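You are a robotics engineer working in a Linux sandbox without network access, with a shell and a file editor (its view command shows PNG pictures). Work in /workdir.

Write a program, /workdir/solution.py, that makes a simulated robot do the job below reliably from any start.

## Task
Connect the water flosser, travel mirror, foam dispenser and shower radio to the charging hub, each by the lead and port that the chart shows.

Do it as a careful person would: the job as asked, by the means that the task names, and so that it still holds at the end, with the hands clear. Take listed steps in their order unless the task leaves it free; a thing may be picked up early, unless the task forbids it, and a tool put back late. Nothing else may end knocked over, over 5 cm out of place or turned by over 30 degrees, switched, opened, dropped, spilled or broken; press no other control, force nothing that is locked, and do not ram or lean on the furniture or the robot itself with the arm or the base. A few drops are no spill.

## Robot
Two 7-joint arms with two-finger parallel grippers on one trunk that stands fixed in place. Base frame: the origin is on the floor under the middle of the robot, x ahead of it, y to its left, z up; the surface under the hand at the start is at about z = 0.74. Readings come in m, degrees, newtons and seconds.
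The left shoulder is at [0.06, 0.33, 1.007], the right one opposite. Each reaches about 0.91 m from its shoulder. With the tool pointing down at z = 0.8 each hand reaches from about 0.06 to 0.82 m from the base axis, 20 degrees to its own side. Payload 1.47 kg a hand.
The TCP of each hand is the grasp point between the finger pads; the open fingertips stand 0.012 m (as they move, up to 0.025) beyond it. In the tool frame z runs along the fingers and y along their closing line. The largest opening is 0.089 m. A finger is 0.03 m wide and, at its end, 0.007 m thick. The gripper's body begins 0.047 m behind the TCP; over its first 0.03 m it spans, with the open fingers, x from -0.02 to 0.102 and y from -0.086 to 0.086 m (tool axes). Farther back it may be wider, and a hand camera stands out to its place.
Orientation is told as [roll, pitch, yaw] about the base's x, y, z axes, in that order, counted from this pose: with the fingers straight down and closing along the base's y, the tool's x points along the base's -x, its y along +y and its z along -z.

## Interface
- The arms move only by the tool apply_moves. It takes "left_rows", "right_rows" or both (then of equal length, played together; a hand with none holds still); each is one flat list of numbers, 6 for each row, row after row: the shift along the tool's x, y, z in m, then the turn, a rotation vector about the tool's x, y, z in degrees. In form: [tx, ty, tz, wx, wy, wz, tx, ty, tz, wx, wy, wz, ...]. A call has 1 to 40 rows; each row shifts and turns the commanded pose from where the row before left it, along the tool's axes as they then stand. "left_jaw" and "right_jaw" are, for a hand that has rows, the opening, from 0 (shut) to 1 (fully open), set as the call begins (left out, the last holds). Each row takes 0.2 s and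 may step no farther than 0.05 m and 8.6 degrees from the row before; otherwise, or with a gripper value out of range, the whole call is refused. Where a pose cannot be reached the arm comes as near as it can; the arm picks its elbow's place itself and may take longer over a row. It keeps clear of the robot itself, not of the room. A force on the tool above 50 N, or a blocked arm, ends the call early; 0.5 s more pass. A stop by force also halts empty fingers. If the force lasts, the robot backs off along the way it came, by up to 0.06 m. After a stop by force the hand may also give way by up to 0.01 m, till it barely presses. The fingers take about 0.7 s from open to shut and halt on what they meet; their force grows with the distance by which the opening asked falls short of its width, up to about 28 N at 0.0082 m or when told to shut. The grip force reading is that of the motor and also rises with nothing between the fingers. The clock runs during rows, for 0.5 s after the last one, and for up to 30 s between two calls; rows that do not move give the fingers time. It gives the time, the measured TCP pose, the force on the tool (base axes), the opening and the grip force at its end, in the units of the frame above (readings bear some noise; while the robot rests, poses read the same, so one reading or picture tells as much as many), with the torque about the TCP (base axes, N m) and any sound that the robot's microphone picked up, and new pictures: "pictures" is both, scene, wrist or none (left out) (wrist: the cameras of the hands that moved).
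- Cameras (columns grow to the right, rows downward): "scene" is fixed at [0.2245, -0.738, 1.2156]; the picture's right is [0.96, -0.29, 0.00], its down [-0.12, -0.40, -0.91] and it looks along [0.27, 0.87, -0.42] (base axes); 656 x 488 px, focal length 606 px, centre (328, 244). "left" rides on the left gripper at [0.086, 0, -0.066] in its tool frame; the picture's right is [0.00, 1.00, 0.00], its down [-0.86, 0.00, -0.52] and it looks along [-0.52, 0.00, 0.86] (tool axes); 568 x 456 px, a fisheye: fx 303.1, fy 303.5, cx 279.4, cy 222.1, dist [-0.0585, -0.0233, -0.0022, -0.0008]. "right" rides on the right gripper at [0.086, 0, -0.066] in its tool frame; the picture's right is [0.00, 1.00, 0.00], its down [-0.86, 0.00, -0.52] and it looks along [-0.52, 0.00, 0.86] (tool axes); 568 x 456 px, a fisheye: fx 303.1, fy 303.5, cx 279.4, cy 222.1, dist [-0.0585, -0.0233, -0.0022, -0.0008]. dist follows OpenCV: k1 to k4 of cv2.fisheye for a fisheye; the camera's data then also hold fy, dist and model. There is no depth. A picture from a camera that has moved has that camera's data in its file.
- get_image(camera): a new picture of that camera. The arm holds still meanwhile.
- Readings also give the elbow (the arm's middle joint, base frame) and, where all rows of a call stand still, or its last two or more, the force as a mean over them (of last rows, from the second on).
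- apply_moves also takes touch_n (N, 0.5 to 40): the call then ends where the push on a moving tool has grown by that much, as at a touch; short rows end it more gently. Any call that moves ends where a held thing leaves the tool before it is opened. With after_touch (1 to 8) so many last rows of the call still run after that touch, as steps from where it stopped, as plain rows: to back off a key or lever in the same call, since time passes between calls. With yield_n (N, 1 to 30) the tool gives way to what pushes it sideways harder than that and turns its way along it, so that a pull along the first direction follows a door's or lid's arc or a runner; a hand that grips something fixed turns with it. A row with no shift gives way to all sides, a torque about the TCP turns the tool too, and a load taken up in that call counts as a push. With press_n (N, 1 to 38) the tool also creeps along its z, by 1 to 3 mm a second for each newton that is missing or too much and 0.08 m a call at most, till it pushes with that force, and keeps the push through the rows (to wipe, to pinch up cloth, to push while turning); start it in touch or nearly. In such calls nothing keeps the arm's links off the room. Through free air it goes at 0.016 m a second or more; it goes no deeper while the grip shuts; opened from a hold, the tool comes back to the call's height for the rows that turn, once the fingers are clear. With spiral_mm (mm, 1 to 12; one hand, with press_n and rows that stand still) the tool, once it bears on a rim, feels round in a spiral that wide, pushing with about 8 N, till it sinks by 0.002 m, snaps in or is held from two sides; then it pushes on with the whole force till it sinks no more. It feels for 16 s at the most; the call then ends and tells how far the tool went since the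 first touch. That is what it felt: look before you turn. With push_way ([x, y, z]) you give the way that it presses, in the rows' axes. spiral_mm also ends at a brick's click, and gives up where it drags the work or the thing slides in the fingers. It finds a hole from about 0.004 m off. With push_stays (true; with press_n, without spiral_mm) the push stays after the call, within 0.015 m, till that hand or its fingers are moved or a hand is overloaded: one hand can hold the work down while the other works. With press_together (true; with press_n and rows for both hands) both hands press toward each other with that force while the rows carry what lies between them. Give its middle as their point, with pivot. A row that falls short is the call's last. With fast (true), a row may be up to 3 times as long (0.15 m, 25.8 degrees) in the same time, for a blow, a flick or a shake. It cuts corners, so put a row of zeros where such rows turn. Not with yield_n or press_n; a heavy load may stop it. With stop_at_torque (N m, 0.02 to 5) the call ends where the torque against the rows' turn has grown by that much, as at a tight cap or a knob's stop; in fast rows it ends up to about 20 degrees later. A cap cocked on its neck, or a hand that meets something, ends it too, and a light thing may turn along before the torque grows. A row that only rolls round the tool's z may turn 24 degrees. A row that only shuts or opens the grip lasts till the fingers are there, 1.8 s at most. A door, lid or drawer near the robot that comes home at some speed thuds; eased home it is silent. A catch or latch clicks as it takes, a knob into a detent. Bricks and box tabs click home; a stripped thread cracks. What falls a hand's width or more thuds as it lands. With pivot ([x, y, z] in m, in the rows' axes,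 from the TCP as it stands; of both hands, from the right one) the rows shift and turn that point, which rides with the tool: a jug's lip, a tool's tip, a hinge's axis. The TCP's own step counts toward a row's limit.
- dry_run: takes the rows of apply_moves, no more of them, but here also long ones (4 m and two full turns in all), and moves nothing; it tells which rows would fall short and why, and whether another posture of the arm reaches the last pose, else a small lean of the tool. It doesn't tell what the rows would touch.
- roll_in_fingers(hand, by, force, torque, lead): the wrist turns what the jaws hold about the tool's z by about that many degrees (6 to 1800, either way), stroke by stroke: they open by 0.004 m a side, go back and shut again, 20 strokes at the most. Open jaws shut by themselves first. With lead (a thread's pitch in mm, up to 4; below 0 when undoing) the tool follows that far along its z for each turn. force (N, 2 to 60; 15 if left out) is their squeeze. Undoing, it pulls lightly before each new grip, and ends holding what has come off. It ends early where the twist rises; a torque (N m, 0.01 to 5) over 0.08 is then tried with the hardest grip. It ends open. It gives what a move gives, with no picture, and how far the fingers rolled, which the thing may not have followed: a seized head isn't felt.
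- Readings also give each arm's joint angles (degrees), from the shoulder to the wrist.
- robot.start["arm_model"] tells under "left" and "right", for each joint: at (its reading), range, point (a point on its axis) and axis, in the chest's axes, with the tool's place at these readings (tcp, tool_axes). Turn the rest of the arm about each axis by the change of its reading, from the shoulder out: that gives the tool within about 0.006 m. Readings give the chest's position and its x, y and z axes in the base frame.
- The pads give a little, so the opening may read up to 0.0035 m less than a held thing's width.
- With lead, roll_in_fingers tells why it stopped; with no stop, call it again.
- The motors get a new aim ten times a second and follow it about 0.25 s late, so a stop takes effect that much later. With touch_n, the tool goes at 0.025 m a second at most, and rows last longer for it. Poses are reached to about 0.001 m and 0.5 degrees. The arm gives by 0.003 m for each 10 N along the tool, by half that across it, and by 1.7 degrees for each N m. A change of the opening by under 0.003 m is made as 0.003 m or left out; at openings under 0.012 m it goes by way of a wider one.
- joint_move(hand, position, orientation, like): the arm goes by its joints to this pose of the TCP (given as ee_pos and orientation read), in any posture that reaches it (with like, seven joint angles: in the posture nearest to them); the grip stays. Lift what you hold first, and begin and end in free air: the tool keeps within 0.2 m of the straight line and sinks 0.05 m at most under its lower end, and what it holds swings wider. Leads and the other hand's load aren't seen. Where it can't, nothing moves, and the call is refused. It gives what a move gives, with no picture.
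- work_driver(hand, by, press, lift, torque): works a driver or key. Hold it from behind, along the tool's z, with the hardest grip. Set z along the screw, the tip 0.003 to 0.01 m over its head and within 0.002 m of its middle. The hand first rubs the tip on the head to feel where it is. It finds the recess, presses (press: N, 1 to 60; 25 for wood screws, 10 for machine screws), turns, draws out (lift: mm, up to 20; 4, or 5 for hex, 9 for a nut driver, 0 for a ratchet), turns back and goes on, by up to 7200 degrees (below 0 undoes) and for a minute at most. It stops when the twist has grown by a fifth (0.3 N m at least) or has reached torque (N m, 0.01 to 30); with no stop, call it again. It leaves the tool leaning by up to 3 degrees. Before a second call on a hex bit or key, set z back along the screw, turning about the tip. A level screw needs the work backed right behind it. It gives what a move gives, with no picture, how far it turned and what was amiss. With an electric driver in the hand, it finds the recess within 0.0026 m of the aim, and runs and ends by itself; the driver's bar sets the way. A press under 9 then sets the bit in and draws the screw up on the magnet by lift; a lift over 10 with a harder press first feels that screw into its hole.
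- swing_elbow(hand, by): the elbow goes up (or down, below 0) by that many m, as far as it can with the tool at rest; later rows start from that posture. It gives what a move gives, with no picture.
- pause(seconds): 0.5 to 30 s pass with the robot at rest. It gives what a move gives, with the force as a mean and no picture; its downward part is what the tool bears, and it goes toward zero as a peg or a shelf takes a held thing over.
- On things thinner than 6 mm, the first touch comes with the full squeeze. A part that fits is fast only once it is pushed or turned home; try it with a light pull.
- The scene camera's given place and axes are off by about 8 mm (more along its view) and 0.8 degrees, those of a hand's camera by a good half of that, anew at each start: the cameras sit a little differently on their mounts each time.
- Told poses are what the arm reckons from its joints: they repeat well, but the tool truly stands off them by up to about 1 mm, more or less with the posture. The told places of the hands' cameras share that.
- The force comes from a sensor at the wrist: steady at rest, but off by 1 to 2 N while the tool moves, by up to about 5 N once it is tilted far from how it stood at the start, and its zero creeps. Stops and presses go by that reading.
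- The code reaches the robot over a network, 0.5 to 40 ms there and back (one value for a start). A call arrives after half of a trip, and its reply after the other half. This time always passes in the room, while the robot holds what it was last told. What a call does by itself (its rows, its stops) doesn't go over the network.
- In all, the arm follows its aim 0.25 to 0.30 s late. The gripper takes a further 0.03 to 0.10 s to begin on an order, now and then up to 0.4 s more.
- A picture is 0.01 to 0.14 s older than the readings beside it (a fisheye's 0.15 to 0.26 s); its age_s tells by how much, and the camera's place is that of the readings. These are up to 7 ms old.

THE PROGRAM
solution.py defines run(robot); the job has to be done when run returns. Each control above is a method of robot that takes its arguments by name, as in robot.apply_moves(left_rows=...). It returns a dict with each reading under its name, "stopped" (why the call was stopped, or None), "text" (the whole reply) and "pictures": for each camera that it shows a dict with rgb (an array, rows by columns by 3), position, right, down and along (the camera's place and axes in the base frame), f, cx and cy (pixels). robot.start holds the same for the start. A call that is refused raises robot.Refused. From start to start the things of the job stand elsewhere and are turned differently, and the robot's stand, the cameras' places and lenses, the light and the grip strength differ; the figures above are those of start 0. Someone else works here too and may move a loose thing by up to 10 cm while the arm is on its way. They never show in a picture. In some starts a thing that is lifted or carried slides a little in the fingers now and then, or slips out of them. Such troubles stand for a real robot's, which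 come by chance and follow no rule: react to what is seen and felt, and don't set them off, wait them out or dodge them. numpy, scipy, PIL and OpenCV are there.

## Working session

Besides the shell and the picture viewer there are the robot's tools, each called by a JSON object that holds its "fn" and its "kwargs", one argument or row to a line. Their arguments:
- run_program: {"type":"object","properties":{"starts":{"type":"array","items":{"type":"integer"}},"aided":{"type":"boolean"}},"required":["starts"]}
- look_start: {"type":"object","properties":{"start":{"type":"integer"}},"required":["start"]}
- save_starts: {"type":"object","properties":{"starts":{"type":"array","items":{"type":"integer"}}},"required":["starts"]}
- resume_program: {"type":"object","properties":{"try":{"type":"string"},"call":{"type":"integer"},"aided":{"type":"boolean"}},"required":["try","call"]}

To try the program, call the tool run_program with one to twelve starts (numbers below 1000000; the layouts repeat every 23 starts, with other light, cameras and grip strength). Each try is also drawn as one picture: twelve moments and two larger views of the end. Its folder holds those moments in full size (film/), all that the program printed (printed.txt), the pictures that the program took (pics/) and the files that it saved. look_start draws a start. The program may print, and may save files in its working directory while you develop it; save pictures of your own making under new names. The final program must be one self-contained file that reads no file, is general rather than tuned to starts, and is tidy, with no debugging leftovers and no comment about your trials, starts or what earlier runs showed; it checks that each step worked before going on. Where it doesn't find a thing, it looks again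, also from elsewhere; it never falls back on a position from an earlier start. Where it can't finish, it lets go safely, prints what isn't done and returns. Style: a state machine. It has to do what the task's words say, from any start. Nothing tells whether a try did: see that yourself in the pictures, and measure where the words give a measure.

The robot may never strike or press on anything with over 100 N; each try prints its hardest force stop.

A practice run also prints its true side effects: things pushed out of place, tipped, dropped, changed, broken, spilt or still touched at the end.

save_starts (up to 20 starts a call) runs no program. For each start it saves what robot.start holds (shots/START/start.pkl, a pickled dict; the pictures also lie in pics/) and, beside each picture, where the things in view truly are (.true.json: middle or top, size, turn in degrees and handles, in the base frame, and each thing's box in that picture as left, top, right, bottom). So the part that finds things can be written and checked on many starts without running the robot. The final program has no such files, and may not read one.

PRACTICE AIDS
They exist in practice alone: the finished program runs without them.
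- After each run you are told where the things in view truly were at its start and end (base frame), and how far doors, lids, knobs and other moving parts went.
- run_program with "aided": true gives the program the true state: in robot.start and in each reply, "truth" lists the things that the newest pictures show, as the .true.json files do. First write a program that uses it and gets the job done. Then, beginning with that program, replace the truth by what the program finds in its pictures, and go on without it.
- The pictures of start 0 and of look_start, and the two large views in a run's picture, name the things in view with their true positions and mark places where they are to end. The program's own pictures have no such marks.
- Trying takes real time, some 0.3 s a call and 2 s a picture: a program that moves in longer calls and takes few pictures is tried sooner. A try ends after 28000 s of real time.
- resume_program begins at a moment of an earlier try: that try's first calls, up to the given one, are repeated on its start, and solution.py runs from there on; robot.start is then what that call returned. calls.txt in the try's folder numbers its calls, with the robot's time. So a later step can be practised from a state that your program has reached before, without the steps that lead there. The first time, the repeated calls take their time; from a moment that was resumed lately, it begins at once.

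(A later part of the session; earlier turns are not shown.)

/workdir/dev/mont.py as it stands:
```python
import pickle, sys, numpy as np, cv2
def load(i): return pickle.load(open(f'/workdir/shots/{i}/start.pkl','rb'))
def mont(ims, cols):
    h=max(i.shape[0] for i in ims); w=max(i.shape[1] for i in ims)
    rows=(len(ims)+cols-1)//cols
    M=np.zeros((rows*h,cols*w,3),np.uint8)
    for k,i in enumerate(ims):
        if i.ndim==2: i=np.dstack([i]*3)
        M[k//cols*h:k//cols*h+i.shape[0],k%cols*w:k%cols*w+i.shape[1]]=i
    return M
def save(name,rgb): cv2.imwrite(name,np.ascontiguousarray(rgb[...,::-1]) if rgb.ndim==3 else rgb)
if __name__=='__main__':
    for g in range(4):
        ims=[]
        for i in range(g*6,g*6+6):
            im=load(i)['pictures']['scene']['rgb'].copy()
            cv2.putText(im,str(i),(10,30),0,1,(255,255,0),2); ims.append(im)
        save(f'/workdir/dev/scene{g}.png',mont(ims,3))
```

```bash
cd /workdir; cat > dev/truth.py <<'EOF'
import json, pickle, numpy as np, os
def truth(i):
    d={}
    for j in [i+23,i]:
      if not os.path.exists(f'/workdir/shots/{j}'): continue
      if j!=i: continue
      for c in ['scene','left','right']:
        for t in json.load(open(f'/workdir/shots/{j}/pics/000_{c}.true.json'))['things']:
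            d[t['name']]=t
    return d
if __name__=='__main__':
    for i in range(26):
        d=truth(i); s=pickle.load(open(f'/workdir/shots/{i}/start.pkl','rb'))
        print(i,'L',s['left_ee_pos'],'R',s['right_ee_pos'], 'chest', s['chest position'])
        print('   ',' | '.join(f"{n.split()[-1][:5]} {d[n]['centre'][0]:.3f} {d[n]['centre'][1]:.3f} {d[n]['yaw']+90:.0f} {d[n]['foot_top_z'][0]}" if n in d else n+'?' for n in ['water flosser','travel mirror','charging hub','foam dispenser','shower radio']))
        print('   ',' | '.join(f"{c[0]}{k[0]} {d[n]['centre'][0]:.3f} {d[n]['centre'][1]:.3f} {d[n]['yaw']+90:.0f}" if n in d else n+'?' for c in ['red','blue','green','orange'] for k in ['flat','round'] for n in [f'{c} {k} plug']))
    print(set(k for i in range(25) for k in truth(i)))
    print(truth(3)['water flosser'])
EOF
python3 dev/truth.py
```

```text
0 L [0.4182, 0.1993, 1.0357] R [0.4423, -0.1354, 0.9972] chest [-0.0, -0.0, 1.0071]
    water flosser? | mirro 0.669 0.225 0 0.74 | hub 0.645 0.043 -4 0.74 | dispe 0.667 -0.106 3 0.74 | radio 0.655 -0.229 -11 0.74
    rf 0.471 0.227 -18 | rr 0.503 0.326 -18 | bf 0.527 0.121 -8 | br 0.542 0.224 -8 | gf 0.519 -0.023 30 | gr 0.572 -0.113 30 | of 0.515 -0.179 -20 | or 0.482 -0.279 -19
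1 L [0.3996, 0.2333, 1.0763] R [0.4511, -0.1055, 1.029] chest [-0.0, 0.0001, 1.007]
    water flosser? | travel mirror? | hub 0.767 0.054 0 0.74 | dispe 0.765 -0.127 -4 0.74 | radio 0.749 -0.265 -6 0.74
    rf 0.646 0.282 36 | rr 0.585 0.367 36 | bf 0.661 0.066 19 | br 0.627 0.165 19 | gf 0.614 -0.003 10 | gr 0.640 -0.104 14 | of 0.565 -0.051 -9 | or 0.551 -0.154 -8
2 L [0.3887, 0.0467, 1.1007] R [0.4375, -0.2495, 1.0384] chest [-0.0001, -0.0001, 1.0071]
    water flosser? | mirro 0.701 0.069 7 0.74 | hub 0.719 -0.100 0 0.74 | dispe 0.710 -0.266 -7 0.74 | radio 0.703 -0.421 -13 0.74
    rf 0.559 0.128 16 | rr 0.532 0.229 16 | bf 0.603 -0.077 39 | br 0.535 0.003 40 | gf 0.575 -0.137 -17 | gr 0.542 -0.235 -18 | of 0.563 -0.300 21 | or 0.601 -0.397 21
3 L [0.4603, 0.2738, 1.0313] R [0.3704, -0.1271, 1.0876] chest [0.0003, 0.0, 1.007]
    floss 0.655 0.351 8 0.74 | mirro 0.650 0.216 -2 0.74 | hub 0.669 0.050 0 0.74 | dispe 0.667 -0.093 -2 0.74 | shower radio?
    rf 0.510 0.316 -26 | rr 0.555 0.409 -26 | bf 0.452 0.046 -31 | br 0.506 0.134 -31 | gf 0.538 -0.022 0 | gr 0.539 -0.127 0 | of 0.456 -0.070 3 | or 0.462 -0.174 3
4 L [0.486, 0.253, 0.9994] R [0.3752, -0.1107, 1.07] chest [0.0001, 0.0001, 1.007]
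    floss 0.749 0.371 2 0.74 | mirro 0.766 0.242 4 0.74 | hub 0.749 0.059 3 0.74 | foam dispenser? | shower radio?
    rf 0.627 0.288 -11 | rr 0.647 0.390 -11 | bf 0.555 0.045 -32 | br 0.610 0.134 -32 | gf 0.645 0.052 2 | gr 0.649 -0.052 2 | of 0.642 -0.138 -36 | or 0.581 -0.222 -36
5 L [0.3798, 0.0954, 1.0903] R [0.4068, -0.2205, 1.0376] chest [-0.0, -0.0, 1.0071]
    water flosser? | travel mirror? | hub 0.705 -0.054 3 0.74 | dispe 0.697 -0.227 10 0.74 | radio 0.711 -0.358 8 0.74
    rf 0.528 0.175 4 | rr 0.522 0.279 4 | bf 0.597 -0.040 -5 | br 0.607 0.064 -5 | gf 0.593 -0.091 -20 | gr 0.558 -0.189 -20 | of 0.590 -0.305 2 | or 0.594 -0.409 2
6 L [0.4384, 0.2502, 1.0184] R [0.4483, -0.1139, 1.0494] chest [0.0001, -0.0, 1.0069]
    floss 0.716 0.392 -3 0.74 | mirro 0.717 0.261 3 0.74 | charging hub? | dispe 0.694 -0.050 3 0.74 | radio 0.699 -0.191 1 0.74
    rf 0.545 0.342 -9 | rr 0.562 0.444 -9 | bf 0.525 0.031 -29 | br 0.576 0.121 -29 | gf 0.600 0.034 -5 | gr 0.592 -0.070 -5 | of 0.571 -0.105 5 | or 0.580 -0.209 5
7 L [0.4601, 0.243, 1.0221] R [0.44, -0.1436, 1.0322] chest [-0.0001, -0.0001, 1.0069]
    floss 0.663 0.303 2 0.74 | mirro 0.651 0.178 -4 0.74 | charging hub? | dispe 0.658 -0.164 5 0.74 | radio 0.658 -0.296 6 0.74
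    rf 0.515 0.236 -17 | rr 0.546 0.336 -17 | bf 0.527 0.007 8 | br 0.513 0.110 8 | gf 0.556 -0.063 -5 | gr 0.538 -0.161 -10 | of 0.512 -0.212 -18 | or 0.488 -0.308 -21
8 L [0.4425, 0.1355, 1.0385] R [0.3963, -0.2388, 1.0773] chest [0.0001, 0.0001, 1.0073]
    floss 0.712 0.205 5 0.74 | mirro 0.703 0.076 2 0.74 | hub 0.711 -0.098 -2 0.74 | dispe 0.705 -0.246 -5 0.74 | shower radio?
    rf 0.549 0.119 -27 | rr 0.596 0.212 -27 | bf 0.586 -0.027 5 | br 0.577 0.077 5 | gf 0.573 -0.169 -13 | gr 0.549 -0.271 -13 | of 0.479 -0.318 27 | or 0.527 -0.410 27
9 L [0.4511, 0.1037, 1.0157] R [0.4269, -0.1778, 1.0644] chest [0.0001, 0.0, 1.0067]
    floss 0.760 0.257 -3 0.74 | mirro 0.758 0.116 9 0.74 | hub 0.758 -0.043 2 0.74 | dispe 0.768 -0.214 2 0.74 | shower radio?
    rf 0.577 0.061 -18 | rr 0.610 0.160 -18 | bf 0.665 -0.039 8 | br 0.651 0.064 8 | gf 0.662 -0.130 -18 | gr 0.630 -0.229 -18 | of 0.578 -0.275 -6 | or 0.567 -0.379 -6
10 L [0.329, 0.6265, 1.0049] R [0.4475, -0.1184, 1.0532] chest [0.0001, -0.0002, 1.007]
    water flosser? | travel mirror? | hub 0.746 0.043 0 0.74 | dispe 0.751 -0.138 -2 0.74 | radio 0.755 -0.263 3 0.74
    rf 0.596 0.253 -5 | rr 0.606 0.357 -5 | bf 0.619 0.073 -3 | br 0.624 0.177 -3 | gf 0.646 -0.008 -15 | gr 0.618 -0.108 -15 | of 0.633 -0.205 11 | or 0.654 -0.307 11
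11 L [0.4309, 0.3155, 1.038] R [0.3769, -0.1072, 1.092] chest [-0.0, -0.0001, 1.007]
    floss 0.762 0.413 -2 0.74 | mirro 0.761 0.258 -1 0.74 | charging hub? | foam dispenser? | shower radio?
    rf 0.561 0.319 -36 | rr 0.623 0.402 -36 | bf 0.643 0.135 16 | br 0.611 0.235 12 | gf 0.587 0.174 -9 | gr 0.572 0.070 -4 | of 0.654 -0.143 -34 | or 0.596 -0.229 -34
12 L [0.3765, 0.1072, 1.0997] R [0.3554, -0.1647, 1.1042] chest [0.0001, 0.0, 1.0068]
    water flosser? | travel mirror? | charging hub? | foam dispenser? | shower radio?
    rf 0.624 0.205 18 | rr 0.591 0.303 18 | bf 0.626 -0.043 22 | br 0.587 0.053 22 | gf 0.616 -0.129 26 | gr 0.663 -0.222 26 | of 0.613 -0.284 27 | or 0.660 -0.376 27
13 L [0.3805, 0.0923, 1.1008] R [0.412, -0.2103, 1.0499] chest [-0.0, 0.0001, 1.007]
    water flosser? | travel mirror? | charging hub? | dispe 0.757 -0.196 -1 0.74 | shower radio?
    rf 0.613 0.157 23 | rr 0.572 0.253 23 | bf 0.623 -0.024 5 | br 0.612 0.079 6 | gf 0.646 0.020 -7 | gr 0.632 -0.084 -7 | of 0.652 -0.323 11 | or 0.673 -0.425 11
14 L [0.3623, 0.2882, 1.092] R [0.4899, -0.0799, 1.0742] chest [-0.0, -0.0, 1.007]
    water flosser? | mirro 0.663 0.277 2 0.74 | hub 0.657 0.103 -6 0.74 | dispe 0.648 -0.062 6 0.74 | radio 0.669 -0.210 0 0.74
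    rf 0.455 0.299 -25 | rr 0.500 0.393 -25 | bf 0.478 0.126 -12 | br 0.500 0.227 -12 | gf 0.511 0.028 6 | gr 0.522 -0.075 6 | of 0.566 -0.148 -6 | or 0.555 -0.252 -6
15 L [0.4277, 0.1765, 1.045] R [0.3996, -0.2339, 1.0625] chest [0.0001, -0.0, 1.0071]
    floss 0.645 0.262 -1 0.74 | mirro 0.660 0.130 10 0.74 | charging hub? | dispe 0.655 -0.204 6 0.74 | radio 0.659 -0.332 5 0.74
    rf 0.544 0.136 16 | rr 0.514 0.236 16 | bf 0.534 -0.007 17 | br 0.504 0.093 17 | gf 0.539 -0.115 -10 | gr 0.522 -0.218 -10 | of 0.412 -0.244 26 | or 0.459 -0.337 26
16 L [0.4356, 0.1554, 1.0586] R [0.4325, -0.1671, 1.0592] chest [0.0002, -0.0001, 1.0071]
    floss 0.708 0.297 1 0.74 | mirro 0.708 0.154 -5 0.74 | charging hub? | dispe 0.708 -0.156 6 0.74 | radio 0.690 -0.318 0 0.74
    rf 0.535 0.110 -13 | rr 0.559 0.211 -13 | bf 0.597 0.057 0 | br 0.596 0.161 0 | gf 0.563 -0.069 10 | gr 0.581 -0.171 10 | of 0.509 -0.178 37 | or 0.572 -0.260 37
17 L [0.4495, 0.11, 1.0552] R [0.4195, -0.1962, 1.0322] chest [0.0, -0.0002, 1.0069]
    floss 0.648 0.268 6 0.74 | mirro 0.664 0.125 -2 0.74 | hub 0.651 -0.041 8 0.74 | dispe 0.664 -0.211 -1 0.74 | shower radio?
    rf 0.519 0.202 12 | rr 0.498 0.304 14 | bf 0.508 0.016 -23 | br 0.550 0.111 -21 | gf 0.528 -0.111 21 | gr 0.565 -0.208 21 | of 0.470 -0.249 -30 | or 0.418 -0.339 -30
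18 L [0.4358, 0.1563, 1.06] R [0.4024, -0.2284, 1.1045] chest [-0.0, -0.0, 1.0069]
    floss 0.707 0.260 3 0.74 | mirro 0.712 0.096 2 0.74 | charging hub? | dispe 0.701 -0.222 -2 0.74 | shower radio?
    rf 0.602 0.127 2 | rr 0.598 0.231 2 | bf 0.603 -0.047 13 | br 0.579 0.054 13 | gf 0.554 -0.111 11 | gr 0.573 -0.213 11 | of 0.589 -0.262 -10 | or 0.571 -0.365 -10
19 L [0.4081, 0.2182, 1.0341] R [0.4892, -0.0922, 1.0646] chest [-0.0, 0.0001, 1.0071]
    water flosser? | mirro 0.719 0.275 0 0.74 | hub 0.713 0.106 1 0.74 | dispe 0.693 -0.053 2 0.74 | radio 0.705 -0.190 -3 0.74
    rf 0.593 0.367 -11 | rr 0.614 0.469 -11 | bf 0.537 0.004 -23 | br 0.580 0.110 -22 | gf 0.535 0.094 29 | gr 0.574 -0.042 14 | of 0.555 -0.153 7 | or 0.569 -0.257 7
20 L [0.4868, 0.2197, 0.9993] R [0.414, -0.2072, 1.0809] chest [0.0001, -0.0, 1.0072]
    floss 0.718 0.298 1 0.74 | mirro 0.703 0.165 7 0.74 | hub 0.711 -0.010 -5 0.74 | dispe 0.704 -0.161 4 0.74 | shower radio?
    rf 0.569 0.254 -16 | rr 0.598 0.354 -16 | bf 0.546 0.039 -18 | br 0.578 0.138 -18 | gf 0.554 -0.028 16 | gr 0.584 -0.128 16 | of 0.515 -0.120 14 | or 0.540 -0.221 14
21 L [0.352, 0.1718, 1.102] R [0.4356, -0.1569, 1.0518] chest [0.0001, -0.0001, 1.007]
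    water flosser? | travel mirror? | charging hub? | dispe 0.769 -0.125 0 0.74 | radio 0.758 -0.258 1 0.74
    rf 0.648 0.170 1 | rr 0.648 0.274 1 | bf 0.623 -0.027 1 | br 0.621 0.076 3 | gf 0.594 0.025 -1 | gr 0.591 -0.079 -2 | of 0.672 -0.131 -20 | or 0.636 -0.228 -20
22 L [0.3788, 0.0991, 1.062] R [0.4201, -0.2874, 1.0309] chest [0.0002, 0.0, 1.0069]
    water flosser? | travel mirror? | charging hub? | dispe 0.760 -0.280 4 0.74 | radio 0.745 -0.416 -5 0.74
    rf 0.645 0.113 15 | rr 0.617 0.213 15 | bf 0.641 -0.187 3 | br 0.634 -0.084 4 | gf 0.607 -0.123 5 | gr 0.607 -0.227 2 | of 0.588 -0.303 18 | or 0.621 -0.402 18
23 L [0.4109, 0.2125, 1.0853] R [0.4277, -0.1773, 1.0661] chest [-0.0, -0.0, 1.007]
    floss 0.664 0.344 -1 0.74 | mirro 0.669 0.225 0 0.74 | charging hub? | dispe 0.667 -0.106 3 0.74 | radio 0.655 -0.230 -11 0.74
    rf 0.471 0.227 -18 | rr 0.503 0.326 -18 | bf 0.527 0.121 -8 | br 0.542 0.224 -8 | gf 0.519 -0.023 30 | gr 0.572 -0.113 30 | of 0.515 -0.179 -20 | or 0.482 -0.279 -19
24 L [0.4604, 0.2406, 1.0577] R [0.4379, -0.149, 1.0488] chest [0.0, -0.0001, 1.007]
    floss 0.745 0.347 7 0.74 | mirro 0.763 0.212 -2 0.74 | charging hub? | dispe 0.765 -0.127 -4 0.74 | radio 0.749 -0.265 -6 0.74
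    rf 0.646 0.282 36 | rr 0.585 0.367 36 | bf 0.661 0.066 19 | br 0.627 0.165 19 | gf 0.614 -0.003 10 | gr 0.640 -0.104 14 | of 0.565 -0.051 -9 | or 0.551 -0.154 -8
25 L [0.383, 0.0821, 1.0645] R [0.4452, -0.3561, 1.0535] chest [-0.0001, -0.0001, 1.0071]
    floss 0.698 0.210 5 0.74 | mirro 0.701 0.069 7 0.74 | charging hub? | dispe 0.710 -0.266 -7 0.74 | radio 0.703 -0.421 -13 0.74
    rf 0.559 0.129 16 | rr 0.532 0.229 16 | bf 0.603 -0.076 39 | br 0.535 0.003 40 | gf 0.575 -0.137 -17 | gr 0.542 -0.235 -18 | of 0.563 -0.300 21 | or 0.601 -0.397 21
{'red round plug', 'red flat plug', 'travel mirror', 'foam dispenser', 'shower radio', 'blue flat plug', 'orange lead', 'charging hub', 'green flat plug', 'orange round plug', 'blue lead', 'red lead', 'green lead', 'blue round plug', 'green round plug', 'water flosser', 'orange flat plug'}
{'name': 'water flosser', 'centre': [0.655, 0.351, 0.835], 'size': [0.09, 0.1, 0.189], 'yaw': -82.0, 'tilt': 0, 'foot_top_z': [0.74, 0.929], 'box': [462, 247, 532, 352]}
```

```bash
cd /workdir; cat > dev/m2.py <<'EOF'
from mont import *
ims=[]
for i in [1,2,9]:
  for c in ['right','left']:
    im=load(i)['pictures'][c]['rgb'].copy()
    cv2.putText(im,str(i)+c,(10,30),0,1,(255,255,0),2); ims.append(im)
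save('/workdir/dev/w0.png',mont(ims,2))
im=load(22)['pictures']['scene']['rgb']
save('/workdir/dev/z.png',cv2.resize(im[60:400,220:656],None,fx=4,fy=4,interpolation=cv2.INTER_CUBIC))
EOF
cd dev; python3 m2.py
```

```text
(no output)
```

View /workdir/dev/w0.png

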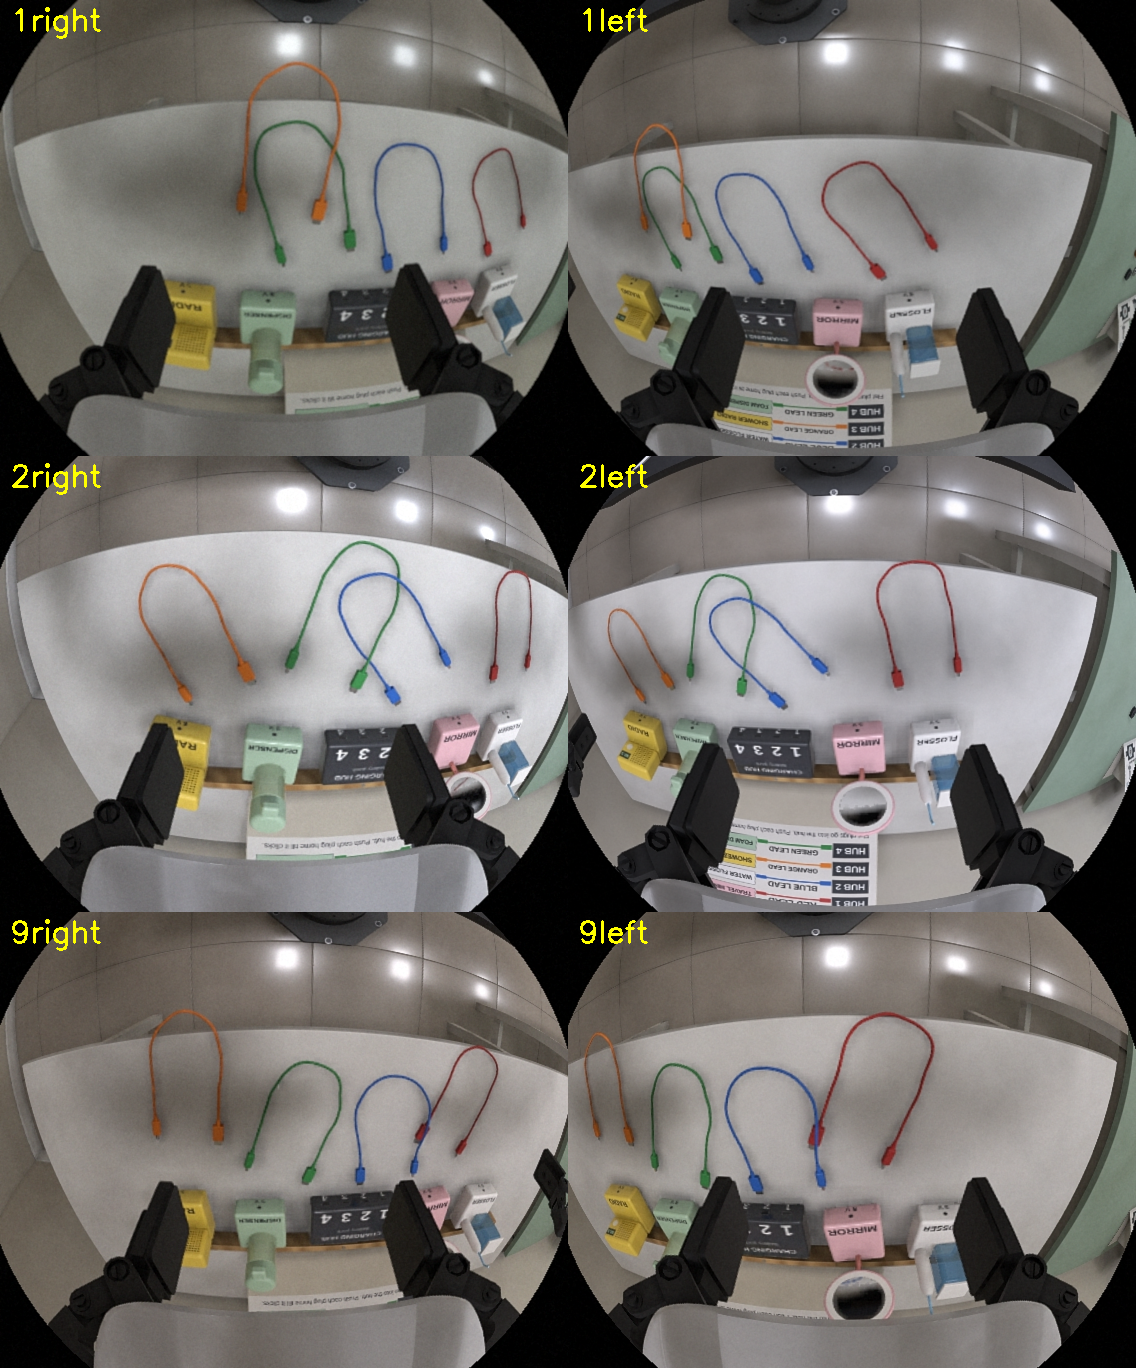

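View /workdir/dev/z.png

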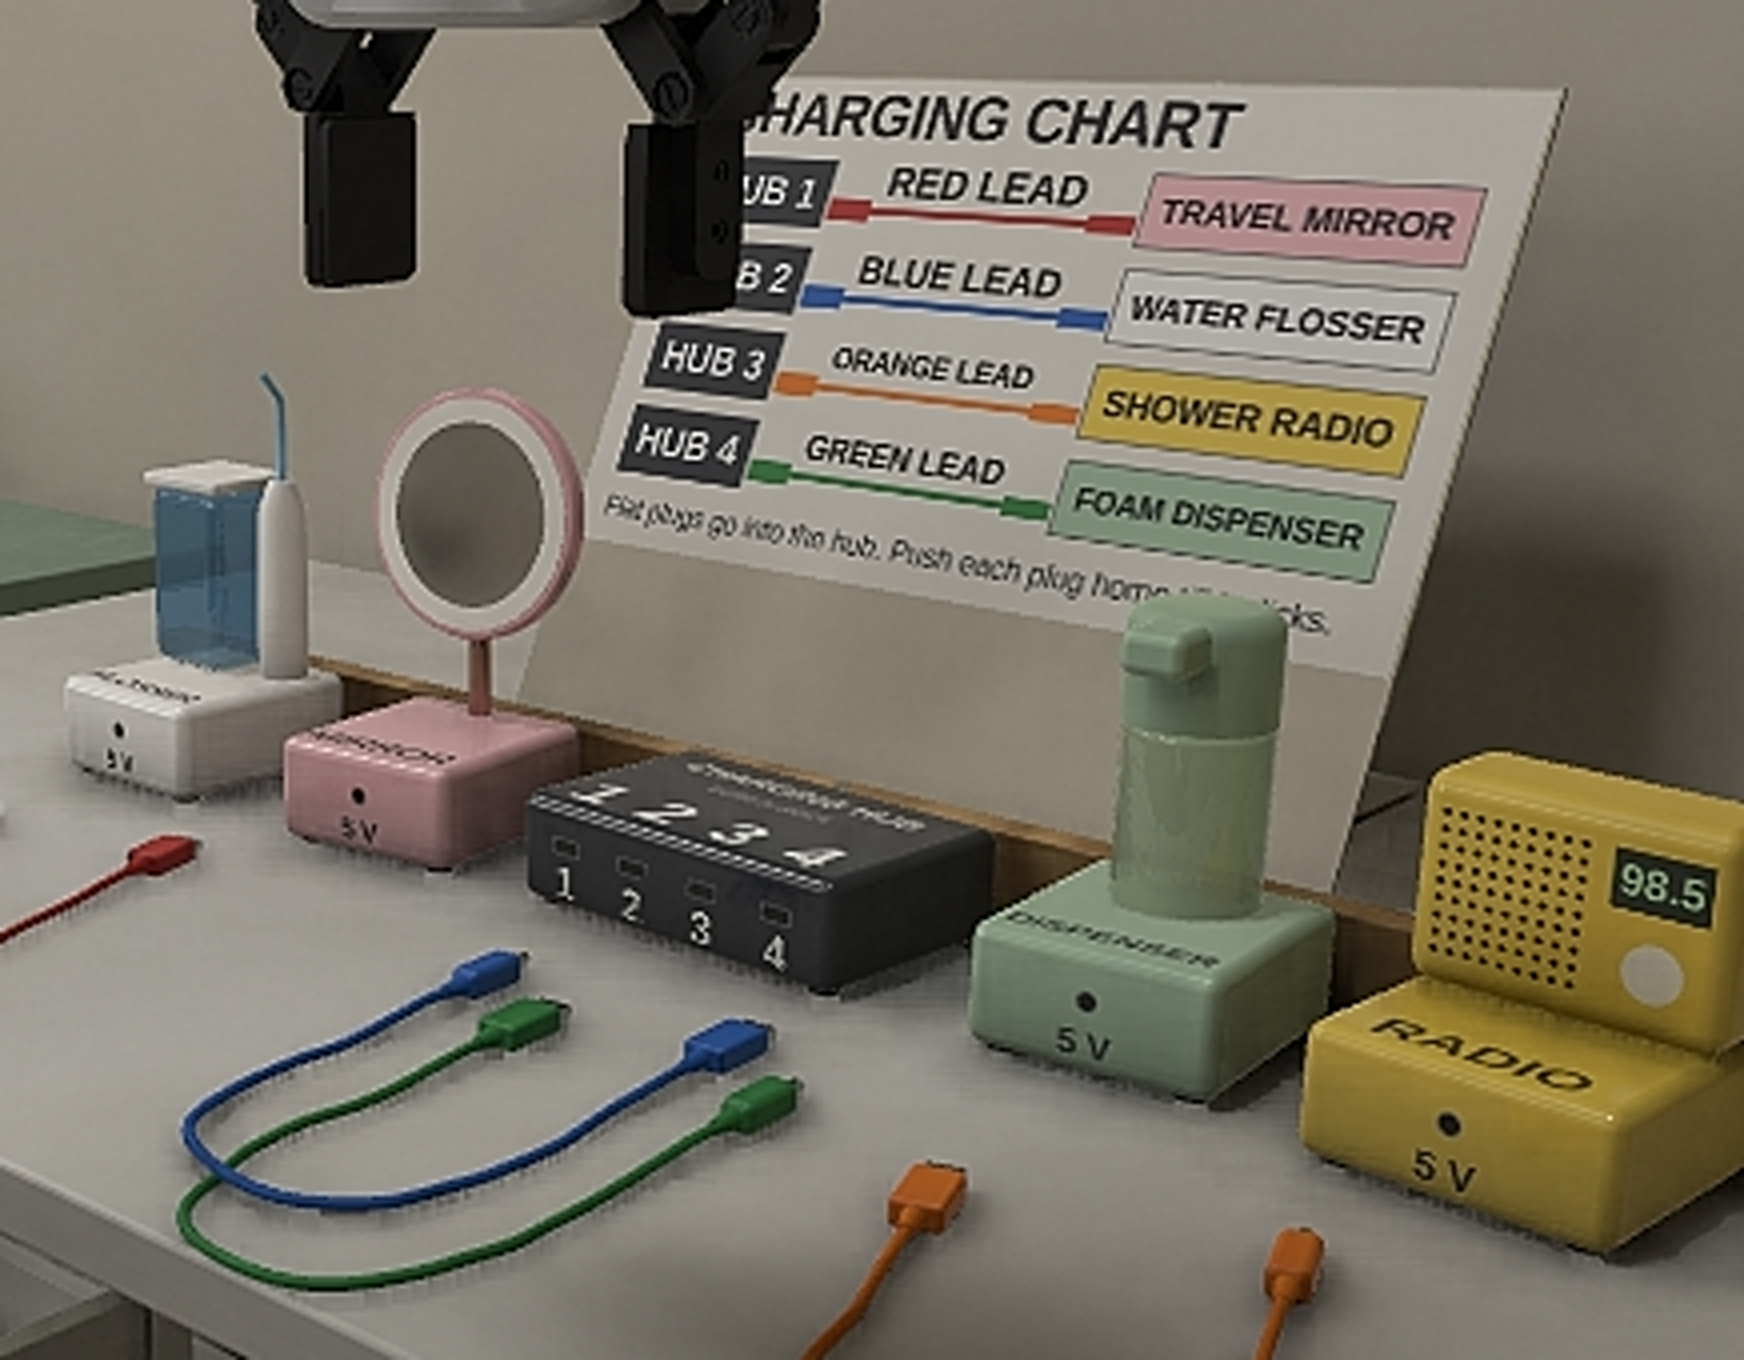

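```bash
cd /workdir; cat > dev/lib0.py <<'EOF'
import numpy as np, pickle, os
from scipy.spatial.transform import Rotation as Rot
R0=np.diag([-1.,1.,-1.])
def ori(roll=0,pitch=0,yaw=0): return Rot.from_euler('xyz',[roll,pitch,yaw],degrees=True).as_matrix()@R0
class Bot:
    def __init__(s,robot):
        s.r=robot; s.last=robot.start; s.log=[]
    def pose(s,h):
        return np.array(s.last[h+'_ee_pos']), ori(*s.last[h+'_orientation'])
    def rows(s,p0,Ra,p1,Rb,step=0.04,turn=7):
        w=Rot.from_matrix(Ra.T@Rb).as_rotvec()
        n=int(max(1,np.ceil(np.linalg.norm(p1-p0)/step),np.ceil(np.degrees(np.linalg.norm(w))/turn)))
        out=[]
        for k in range(n):
            Rk=Ra@Rot.from_rotvec(w*k/n).as_matrix()
            out.append(list(Rk.T@(p1-p0)/n)+list(np.degrees(w)/n))
        return out
    def call(s,h,rows,jaw=None,**kw):
        a={h+'_rows':[float(x) for r in rows for x in r]}
        if jaw is not None: a[h+'_jaw']=float(jaw)
        s.last=s.r.apply_moves(**a,**kw)
        return s.last
    def move(s,h,p,R=None,jaw=None,step=0.04,turn=7,**kw):
        p0,Ra=s.pose(h)
        if R is None: R=Ra
        rows=s.rows(p0,Ra,np.array(p,float),R,step,turn)
        for k in range(0,len(rows),40): r=s.call(h,rows[k:k+40],jaw,**kw)
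        return r
    def pic(s,c,tag=''):
        r=s.r.get_image(camera=c)
        s.log.append((tag,c,r,{k:v for k,v in s.last.items() if k not in('pictures',)}))
        return r
    def show(s,h,tag=''):
        l=s.last
        print(tag,'t',l['time'],l[h+'_ee_pos'],l[h+'_orientation'],'F',l[h+'_wrist_force'],'M',l[h+'_moment'],'w',l[h+'_gripper_width'],'g',l[h+'_grasp_force'],'stop',l['stopped'],[x for x in l['text'].split('\n') if not x.startswith(('left_','right_','chest','time'))])
    def dump(s): pickle.dump(s.log,open('log.pkl','wb'))
EOF
cat dev/lib0.py > solution.py; cat >> solution.py <<'EOF'
def run(robot):
    b=Bot(robot)
    print(os.getcwd(), [x for x in dir(robot) if not x.startswith('_')])
    print(robot.start['truth'])
    b.move('left',[0.42,0.45,1.05]); b.show('left')
    h='right'
    b.move(h,[0.519,-0.023,0.86],ori(0,0,30)); b.show(h); r=b.pic(h); print(r.keys()); print(r['text'])
    b.move(h,[0.519,-0.023,0.78],ori(0,0,30)); b.show(h); b.pic(h)
    b.move(h,[0.59,0.017,0.80],ori(0,0,30)); b.show(h); b.pic(h)
    b.move(h,[0.56,0.045,0.80],ori(0,0,-4)); b.show(h); b.pic(h)
    b.move(h,[0.565,0.045,0.80],ori(0,-20,-4)); b.show(h); b.pic(h); b.pic('scene')
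    b.move(h,[0.565,0.045,0.775],ori(0,-15,-4),jaw=0.2); b.show(h); b.pic(h); b.pic('scene')
    b.move(h,[0.55,0.045,0.83],ori(0,0,0),jaw=1)
    b.move(h,[0.58,-0.107,0.80],ori(0,0,3)); b.show(h); b.pic(h); b.pic('scene')
    b.move(h,[0.48,-0.10,0.85],ori(0,0,0))
    b.move(h,[0.50,-0.14,0.785],ori(0,0,160-180)); b.show(h); b.pic(h)
    b.move(h,[0.45,0.0,1.0],ori(0,-45,0)); b.show(h); b.pic(h)
    b.move(h,[0.5,0.0,1.05],ori(0,-30,0)); b.show(h); b.pic(h)
    b.dump()
EOF
```

```text
(no output)
```

{"fn": "run_program", "kwargs": {
  "starts": [0],
  "aided": true
}}

```text
start 0: the program ran to its end; ended at 22 s after 26 calls; force stops 0; side effects: none; picture: runs/003_start0/film.png
truly, at the start (base frame, m): blue lead middle [0.424, 0.164, 0.744]; blue flat plug middle [0.527, 0.121, 0.745], turned -98.0 degrees; blue round plug middle [0.542, 0.224, 0.746], turned -98.0 degrees; red lead middle [0.379, 0.311, 0.743]; red flat plug middle [0.471, 0.227, 0.745], turned -108.0 degrees; red round plug middle [0.503, 0.326, 0.746], turned -108.0 degrees; green lead middle [0.448, -0.125, 0.744]; green flat plug middle [0.519, -0.023, 0.745], turned -60.0 degrees; green round plug middle [0.572, -0.113, 0.746], turned -60.0 degrees; orange lead middle [0.392, -0.192, 0.743]; orange flat plug middle [0.515, -0.179, 0.745], turned -110.0 degrees; orange round plug middle [0.482, -0.279, 0.746], turned -109.0 degrees; foam dispenser middle [0.667, -0.106, 0.815], turned -87.0 degrees; shower radio middle [0.655, -0.229, 0.798], turned -101.0 degrees; charging hub middle [0.645, 0.043, 0.763], turned -94.0 degrees; travel mirror middle [0.669, 0.225, 0.835], turned -90.0 degrees
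truly, at the end (base frame, m): blue lead middle [0.424, 0.164, 0.744]; blue flat plug middle [0.527, 0.121, 0.745], turned -98.0 degrees; blue round plug middle [0.542, 0.224, 0.746], turned -98.0 degrees; red lead middle [0.379, 0.311, 0.743]; red flat plug middle [0.471, 0.227, 0.745], turned -108.0 degrees; red round plug middle [0.503, 0.326, 0.746], turned -108.0 degrees; green lead middle [0.448, -0.125, 0.744]; green flat plug middle [0.519, -0.023, 0.745], turned -60.0 degrees; green round plug middle [0.572, -0.113, 0.746], turned -60.0 degrees; orange lead middle [0.392, -0.192, 0.743]; orange flat plug middle [0.515, -0.179, 0.745], turned -110.0 degrees; orange round plug middle [0.482, -0.279, 0.746], turned -109.0 degrees; foam dispenser middle [0.667, -0.106, 0.815], turned -87.0 degrees; charging hub middle [0.661, 0.059, 0.763], turned -91.0 degrees; water flosser middle [0.664, 0.344, 0.835], turned -91.0 degrees; travel mirror middle [0.669, 0.225, 0.835], turned -90.0 degrees
'shower radio', 'centre': [0.655, -0.229, 0.798], 'size': [0.1, 0.1, 0.116], 'yaw': -101.0, 'tilt': 0, 'foot_top_z': [0.74, 0.856]}, {'name': 'charging hub', 'centre': [0.645, 0.043, 0.763], 'size': [0.16, 0.1, 0.046], 'yaw': -94.0, 'tilt': 0, 'foot_top_z': [0.74, 0.786]}, {'name': 'travel mirror', 'centre': [0.669, 0.225, 0.835], 'size': [0.108, 0.1, 0.19], 'yaw': -90.0, 'tilt': 0, 'foot_top_z': [0.74, 0.93]}]
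 t 2.0 [0.4205, 0.4494, 1.0504] [-0.1, 0.0, -0.1] F [-0.2, -0.7, 0.1] M [0.09, -0.03, 0.01] w 0.0889 g 0.0 stop None ["left joints allow a turn about the tool's z of: [40.0, -360.0]"]
 t 3.7 [0.5187, -0.0229, 0.86] [-0.1, 0.2, 30.0] F [-0.1, 0.2, 0.0] M [-0.04, -0.01, 0.0] w 0.0889 g 0.0 stop None ["right joints allow a turn about the tool's z of: [360.0, 0.0]"]
dict_keys(['stopped', 'text', 'taken', 'truth', 'pictures'])
taken
 t 5.0 [0.5196, -0.0223, 0.7793] [-0.1, 0.1, 29.9] F [-0.1, 0.5, 0.1] M [-0.06, -0.01, 0.0] w 0.0889 g 0.1 stop None ["right joints allow a turn about the tool's z of: [360.0, -30.0]"]
 t 6.3 [0.5901, 0.0162, 0.8009] [0.2, -0.2, 29.8] F [0.6, -0.2, 0.1] M [0.02, 0.09, 0.01] w 0.0889 g 0.1 stop None ["right joints allow a turn about the tool's z of: [360.0, -20.0]"]
 t 8.1 [0.5593, 0.0456, 0.7996] [0.2, 0.0, -3.8] F [-0.3, 0.0, -0.1] M [0.0, -0.05, -0.01] w 0.0889 g 0.0 stop None ["right joints allow a turn about the tool's z of: [340.0, -60.0]"]
 t 9.4 [0.5653, 0.0443, 0.7999] [-0.4, -20.2, -3.9] F [0.0, 0.0, 0.0] M [0.0, 0.0, 0.0] w 0.0889 g 0.1 stop None ["right joints allow a turn about the tool's z of: [350.0, -70.0]"]
 t 10.8 [0.5642, 0.0451, 0.7756] [0.3, -15.1, -4.1] F [0.0, 0.2, -0.2] M [-0.03, 0.0, -0.01] w 0.018 g 0.0 stop None ["right joints allow a turn about the tool's z of: [350.0, -70.0]"]
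 t 14.6 [0.5801, -0.1056, 0.8002] [-0.2, 0.2, 2.9] F [0.0, 0.2, -0.1] M [-0.03, 0.0, 0.0] w 0.0889 g 0.0 stop None ["right joints allow a turn about the tool's z of: [360.0, -50.0]"]
 t 17.3 [0.4998, -0.14, 0.7851] [0.0, 0.2, -20.0] F [0.1, 0.4, 0.1] M [-0.06, 0.0, 0.0] w 0.0889 g 0.1 stop None ["right joints allow a turn about the tool's z of: [350.0, -80.0]"]
 t 20.4 [0.4504, -0.0003, 0.999] [0.0, -45.0, 0.1] F [0.1, 0.4, 0.0] M [-0.05, 0.01, -0.04] w 0.0889 g 0.2 stop None ["right joints allow a turn about the tool's z of: [340.0, -80.0]"]
 t 21.8 [0.4996, 0.0003, 1.0497] [0.1, -29.8, 0.0] F [0.1, 0.2, -0.1] M [-0.03, 0.01, -0.02] w 0.0889 g 0.0 stop None ["right joints allow a turn about the tool's z of: [290.0, -50.0]"]
```

```bash
cd /workdir; ls runs/003_start0 runs/003_start0/*/; cat runs/003_start0/calls.txt | cut -c1-200; head -c 600 runs/003_start0/printed.txt
```

```text
runs/003_start0:
calls.txt
film
film.png
log.pkl
pics
printed.txt
solution.py

runs/003_start0/film/:
00_0s.png
01_6s.png
02_6s.png
03_10s.png
04_10s.png
05_11s.png
06_11s.png
07_15s.png
08_15s.png
09_20s.png
10_20s.png
11_22s.png

runs/003_start0/pics/:
000_left.json
000_left.png
000_right.json
000_right.png
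000_scene.json
000_scene.png
003_right.json
003_right.png
005_right.json
005_right.png
008_right.json
008_right.png
010_right.json
010_right.png
012_right.json
012_right.png
013_scene.json
013_scene.png
015_right.json
015_right.png
016_scene.json
016_scene.png
019_right.json
019_right.png
020_scene.json
020_scene.png
023_right.json
023_right.png
026_right.json
026_right.png
028_right.json
028_right.png
1 2.0 s apply_moves
2 3.7 s apply_moves
3 3.8 s get_image
4 5.0 s apply_moves
5 5.0 s get_image
6 6.3 s apply_moves
7 6.4 s get_image
8 8.1 s apply_moves
9 8.1 s get_image
10 9.4 s apply_moves
11 9.5 s get_image
12 9.5 s get_image
13 10.8 s apply_moves
14 10.9 s get_image
15 10.9 s get_image
16 12.4 s apply_moves
17 14.6 s apply_moves
18 14.6 s get_image
19 14.6 s get_image
20 16.0 s apply_moves
21 17.3 s apply_moves
22 17.4 s get_image
23 20.4 s apply_moves
24 20.5 s get_image
25 21.8 s apply_moves
26 21.9 s get_image
/workdir/runs/003_start0 ['Refused', 'start']
[{'name': 'blue lead', 'centre': [0.424, 0.164, 0.744], 'corners': [[0.505, 0.124, 0.745], [0.52, 0.227, 0.746], [0.359, 0.177, 0.742], [0.36, 0.124, 0.742]], 'top_z': 0.749}, {'name': 'blue flat plug', 'centre': [0.527, 0.121, 0.745], 'size': [0.017, 0.01, 0.047], 'yaw': -98.0, 'tilt': 90, 'foot_top_z': [0.74, 0.75]}, {'name': 'blue round plug', 'centre': [0.542, 0.224, 0.746], 'size': [0.013, 0.012, 0.048], 'yaw': -98.0, 'tilt': 90, 'foot_top_z': [0.74, 0.752]}, {'name': 'red lead', 'centre': [0.379, 0.311, 0.743], 'corners': [[0.482, 0.332, 0.74
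```

View /workdir/runs/003_start0/film.png

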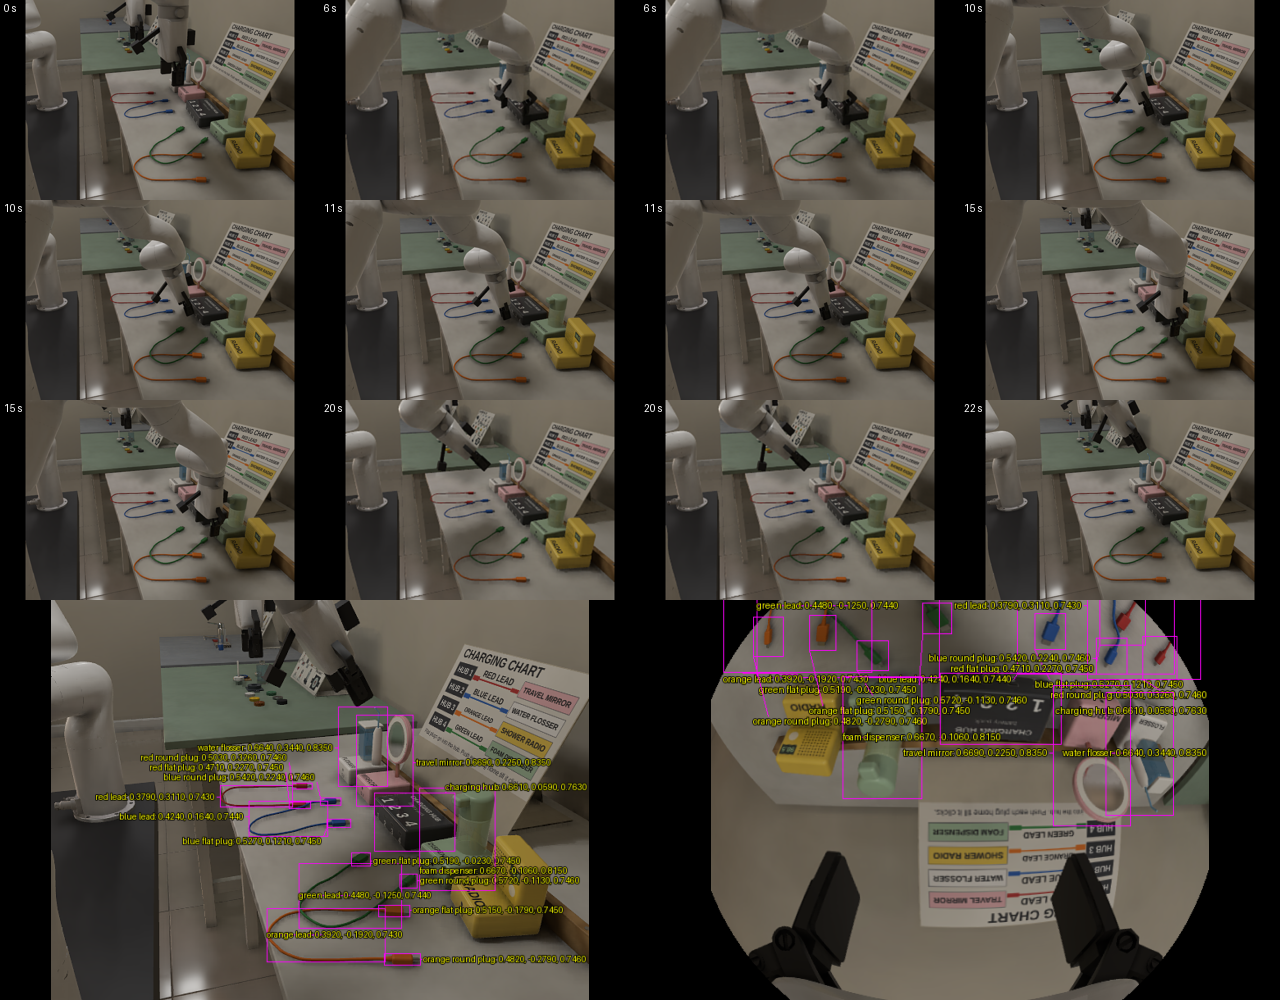

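```bash
cd /workdir/dev; cat > view.py <<'EOF'
import sys, glob, cv2, numpy as np
from mont import *
# view.py run out cols scale names...
run,out,cols,sc=sys.argv[1],sys.argv[2],int(sys.argv[3]),float(sys.argv[4])
d=glob.glob(f'/workdir/runs/{run}*')[0]
ims=[]
crop=None
for n in sys.argv[5:]:
    if n.startswith('crop='): crop=[int(x) for x in n[5:].split(',')]; continue
    for f in sorted(glob.glob(f'{d}/pics/{n}*.png')):
        im=cv2.imread(f)[...,::-1]
        if crop: im=im[crop[1]:crop[3],crop[0]:crop[2]]
        im=cv2.resize(im,None,fx=sc,fy=sc,interpolation=cv2.INTER_CUBIC)
        cv2.putText(im,f.split('/')[-1][:-4],(5,20),0,0.6,(255,255,0),1); ims.append(im)
save(f'/workdir/dev/{out}.png',mont(ims,cols))
EOF
python3 view.py 003 a 3 1.15 003 005 010 012 015 019 023 026 028; python3 - <<'EOF'
import pickle
L=pickle.load(open('/workdir/runs/003_start0/log.pkl','rb'))
for tag,c,r,l in L:
    print(c,[ (t['centre'],t['yaw']) for t in r['truth'] if 'hub' in t['name']])
EOF
```

```text
right [([0.645, 0.043, 0.763], -94.0)]
right [([0.645, 0.043, 0.763], -94.0)]
right [([0.661, 0.059, 0.763], -91.0)]
right [([0.661, 0.059, 0.763], -91.0)]
right [([0.661, 0.059, 0.763], -91.0)]
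scene [([0.661, 0.059, 0.763], -91.0)]
right [([0.661, 0.059, 0.763], -91.0)]
scene [([0.661, 0.059, 0.763], -91.0)]
right [([0.661, 0.059, 0.763], -91.0)]
scene [([0.661, 0.059, 0.763], -91.0)]
right [([0.661, 0.059, 0.763], -91.0)]
right [([0.661, 0.059, 0.763], -91.0)]
right [([0.661, 0.059, 0.763], -91.0)]
```

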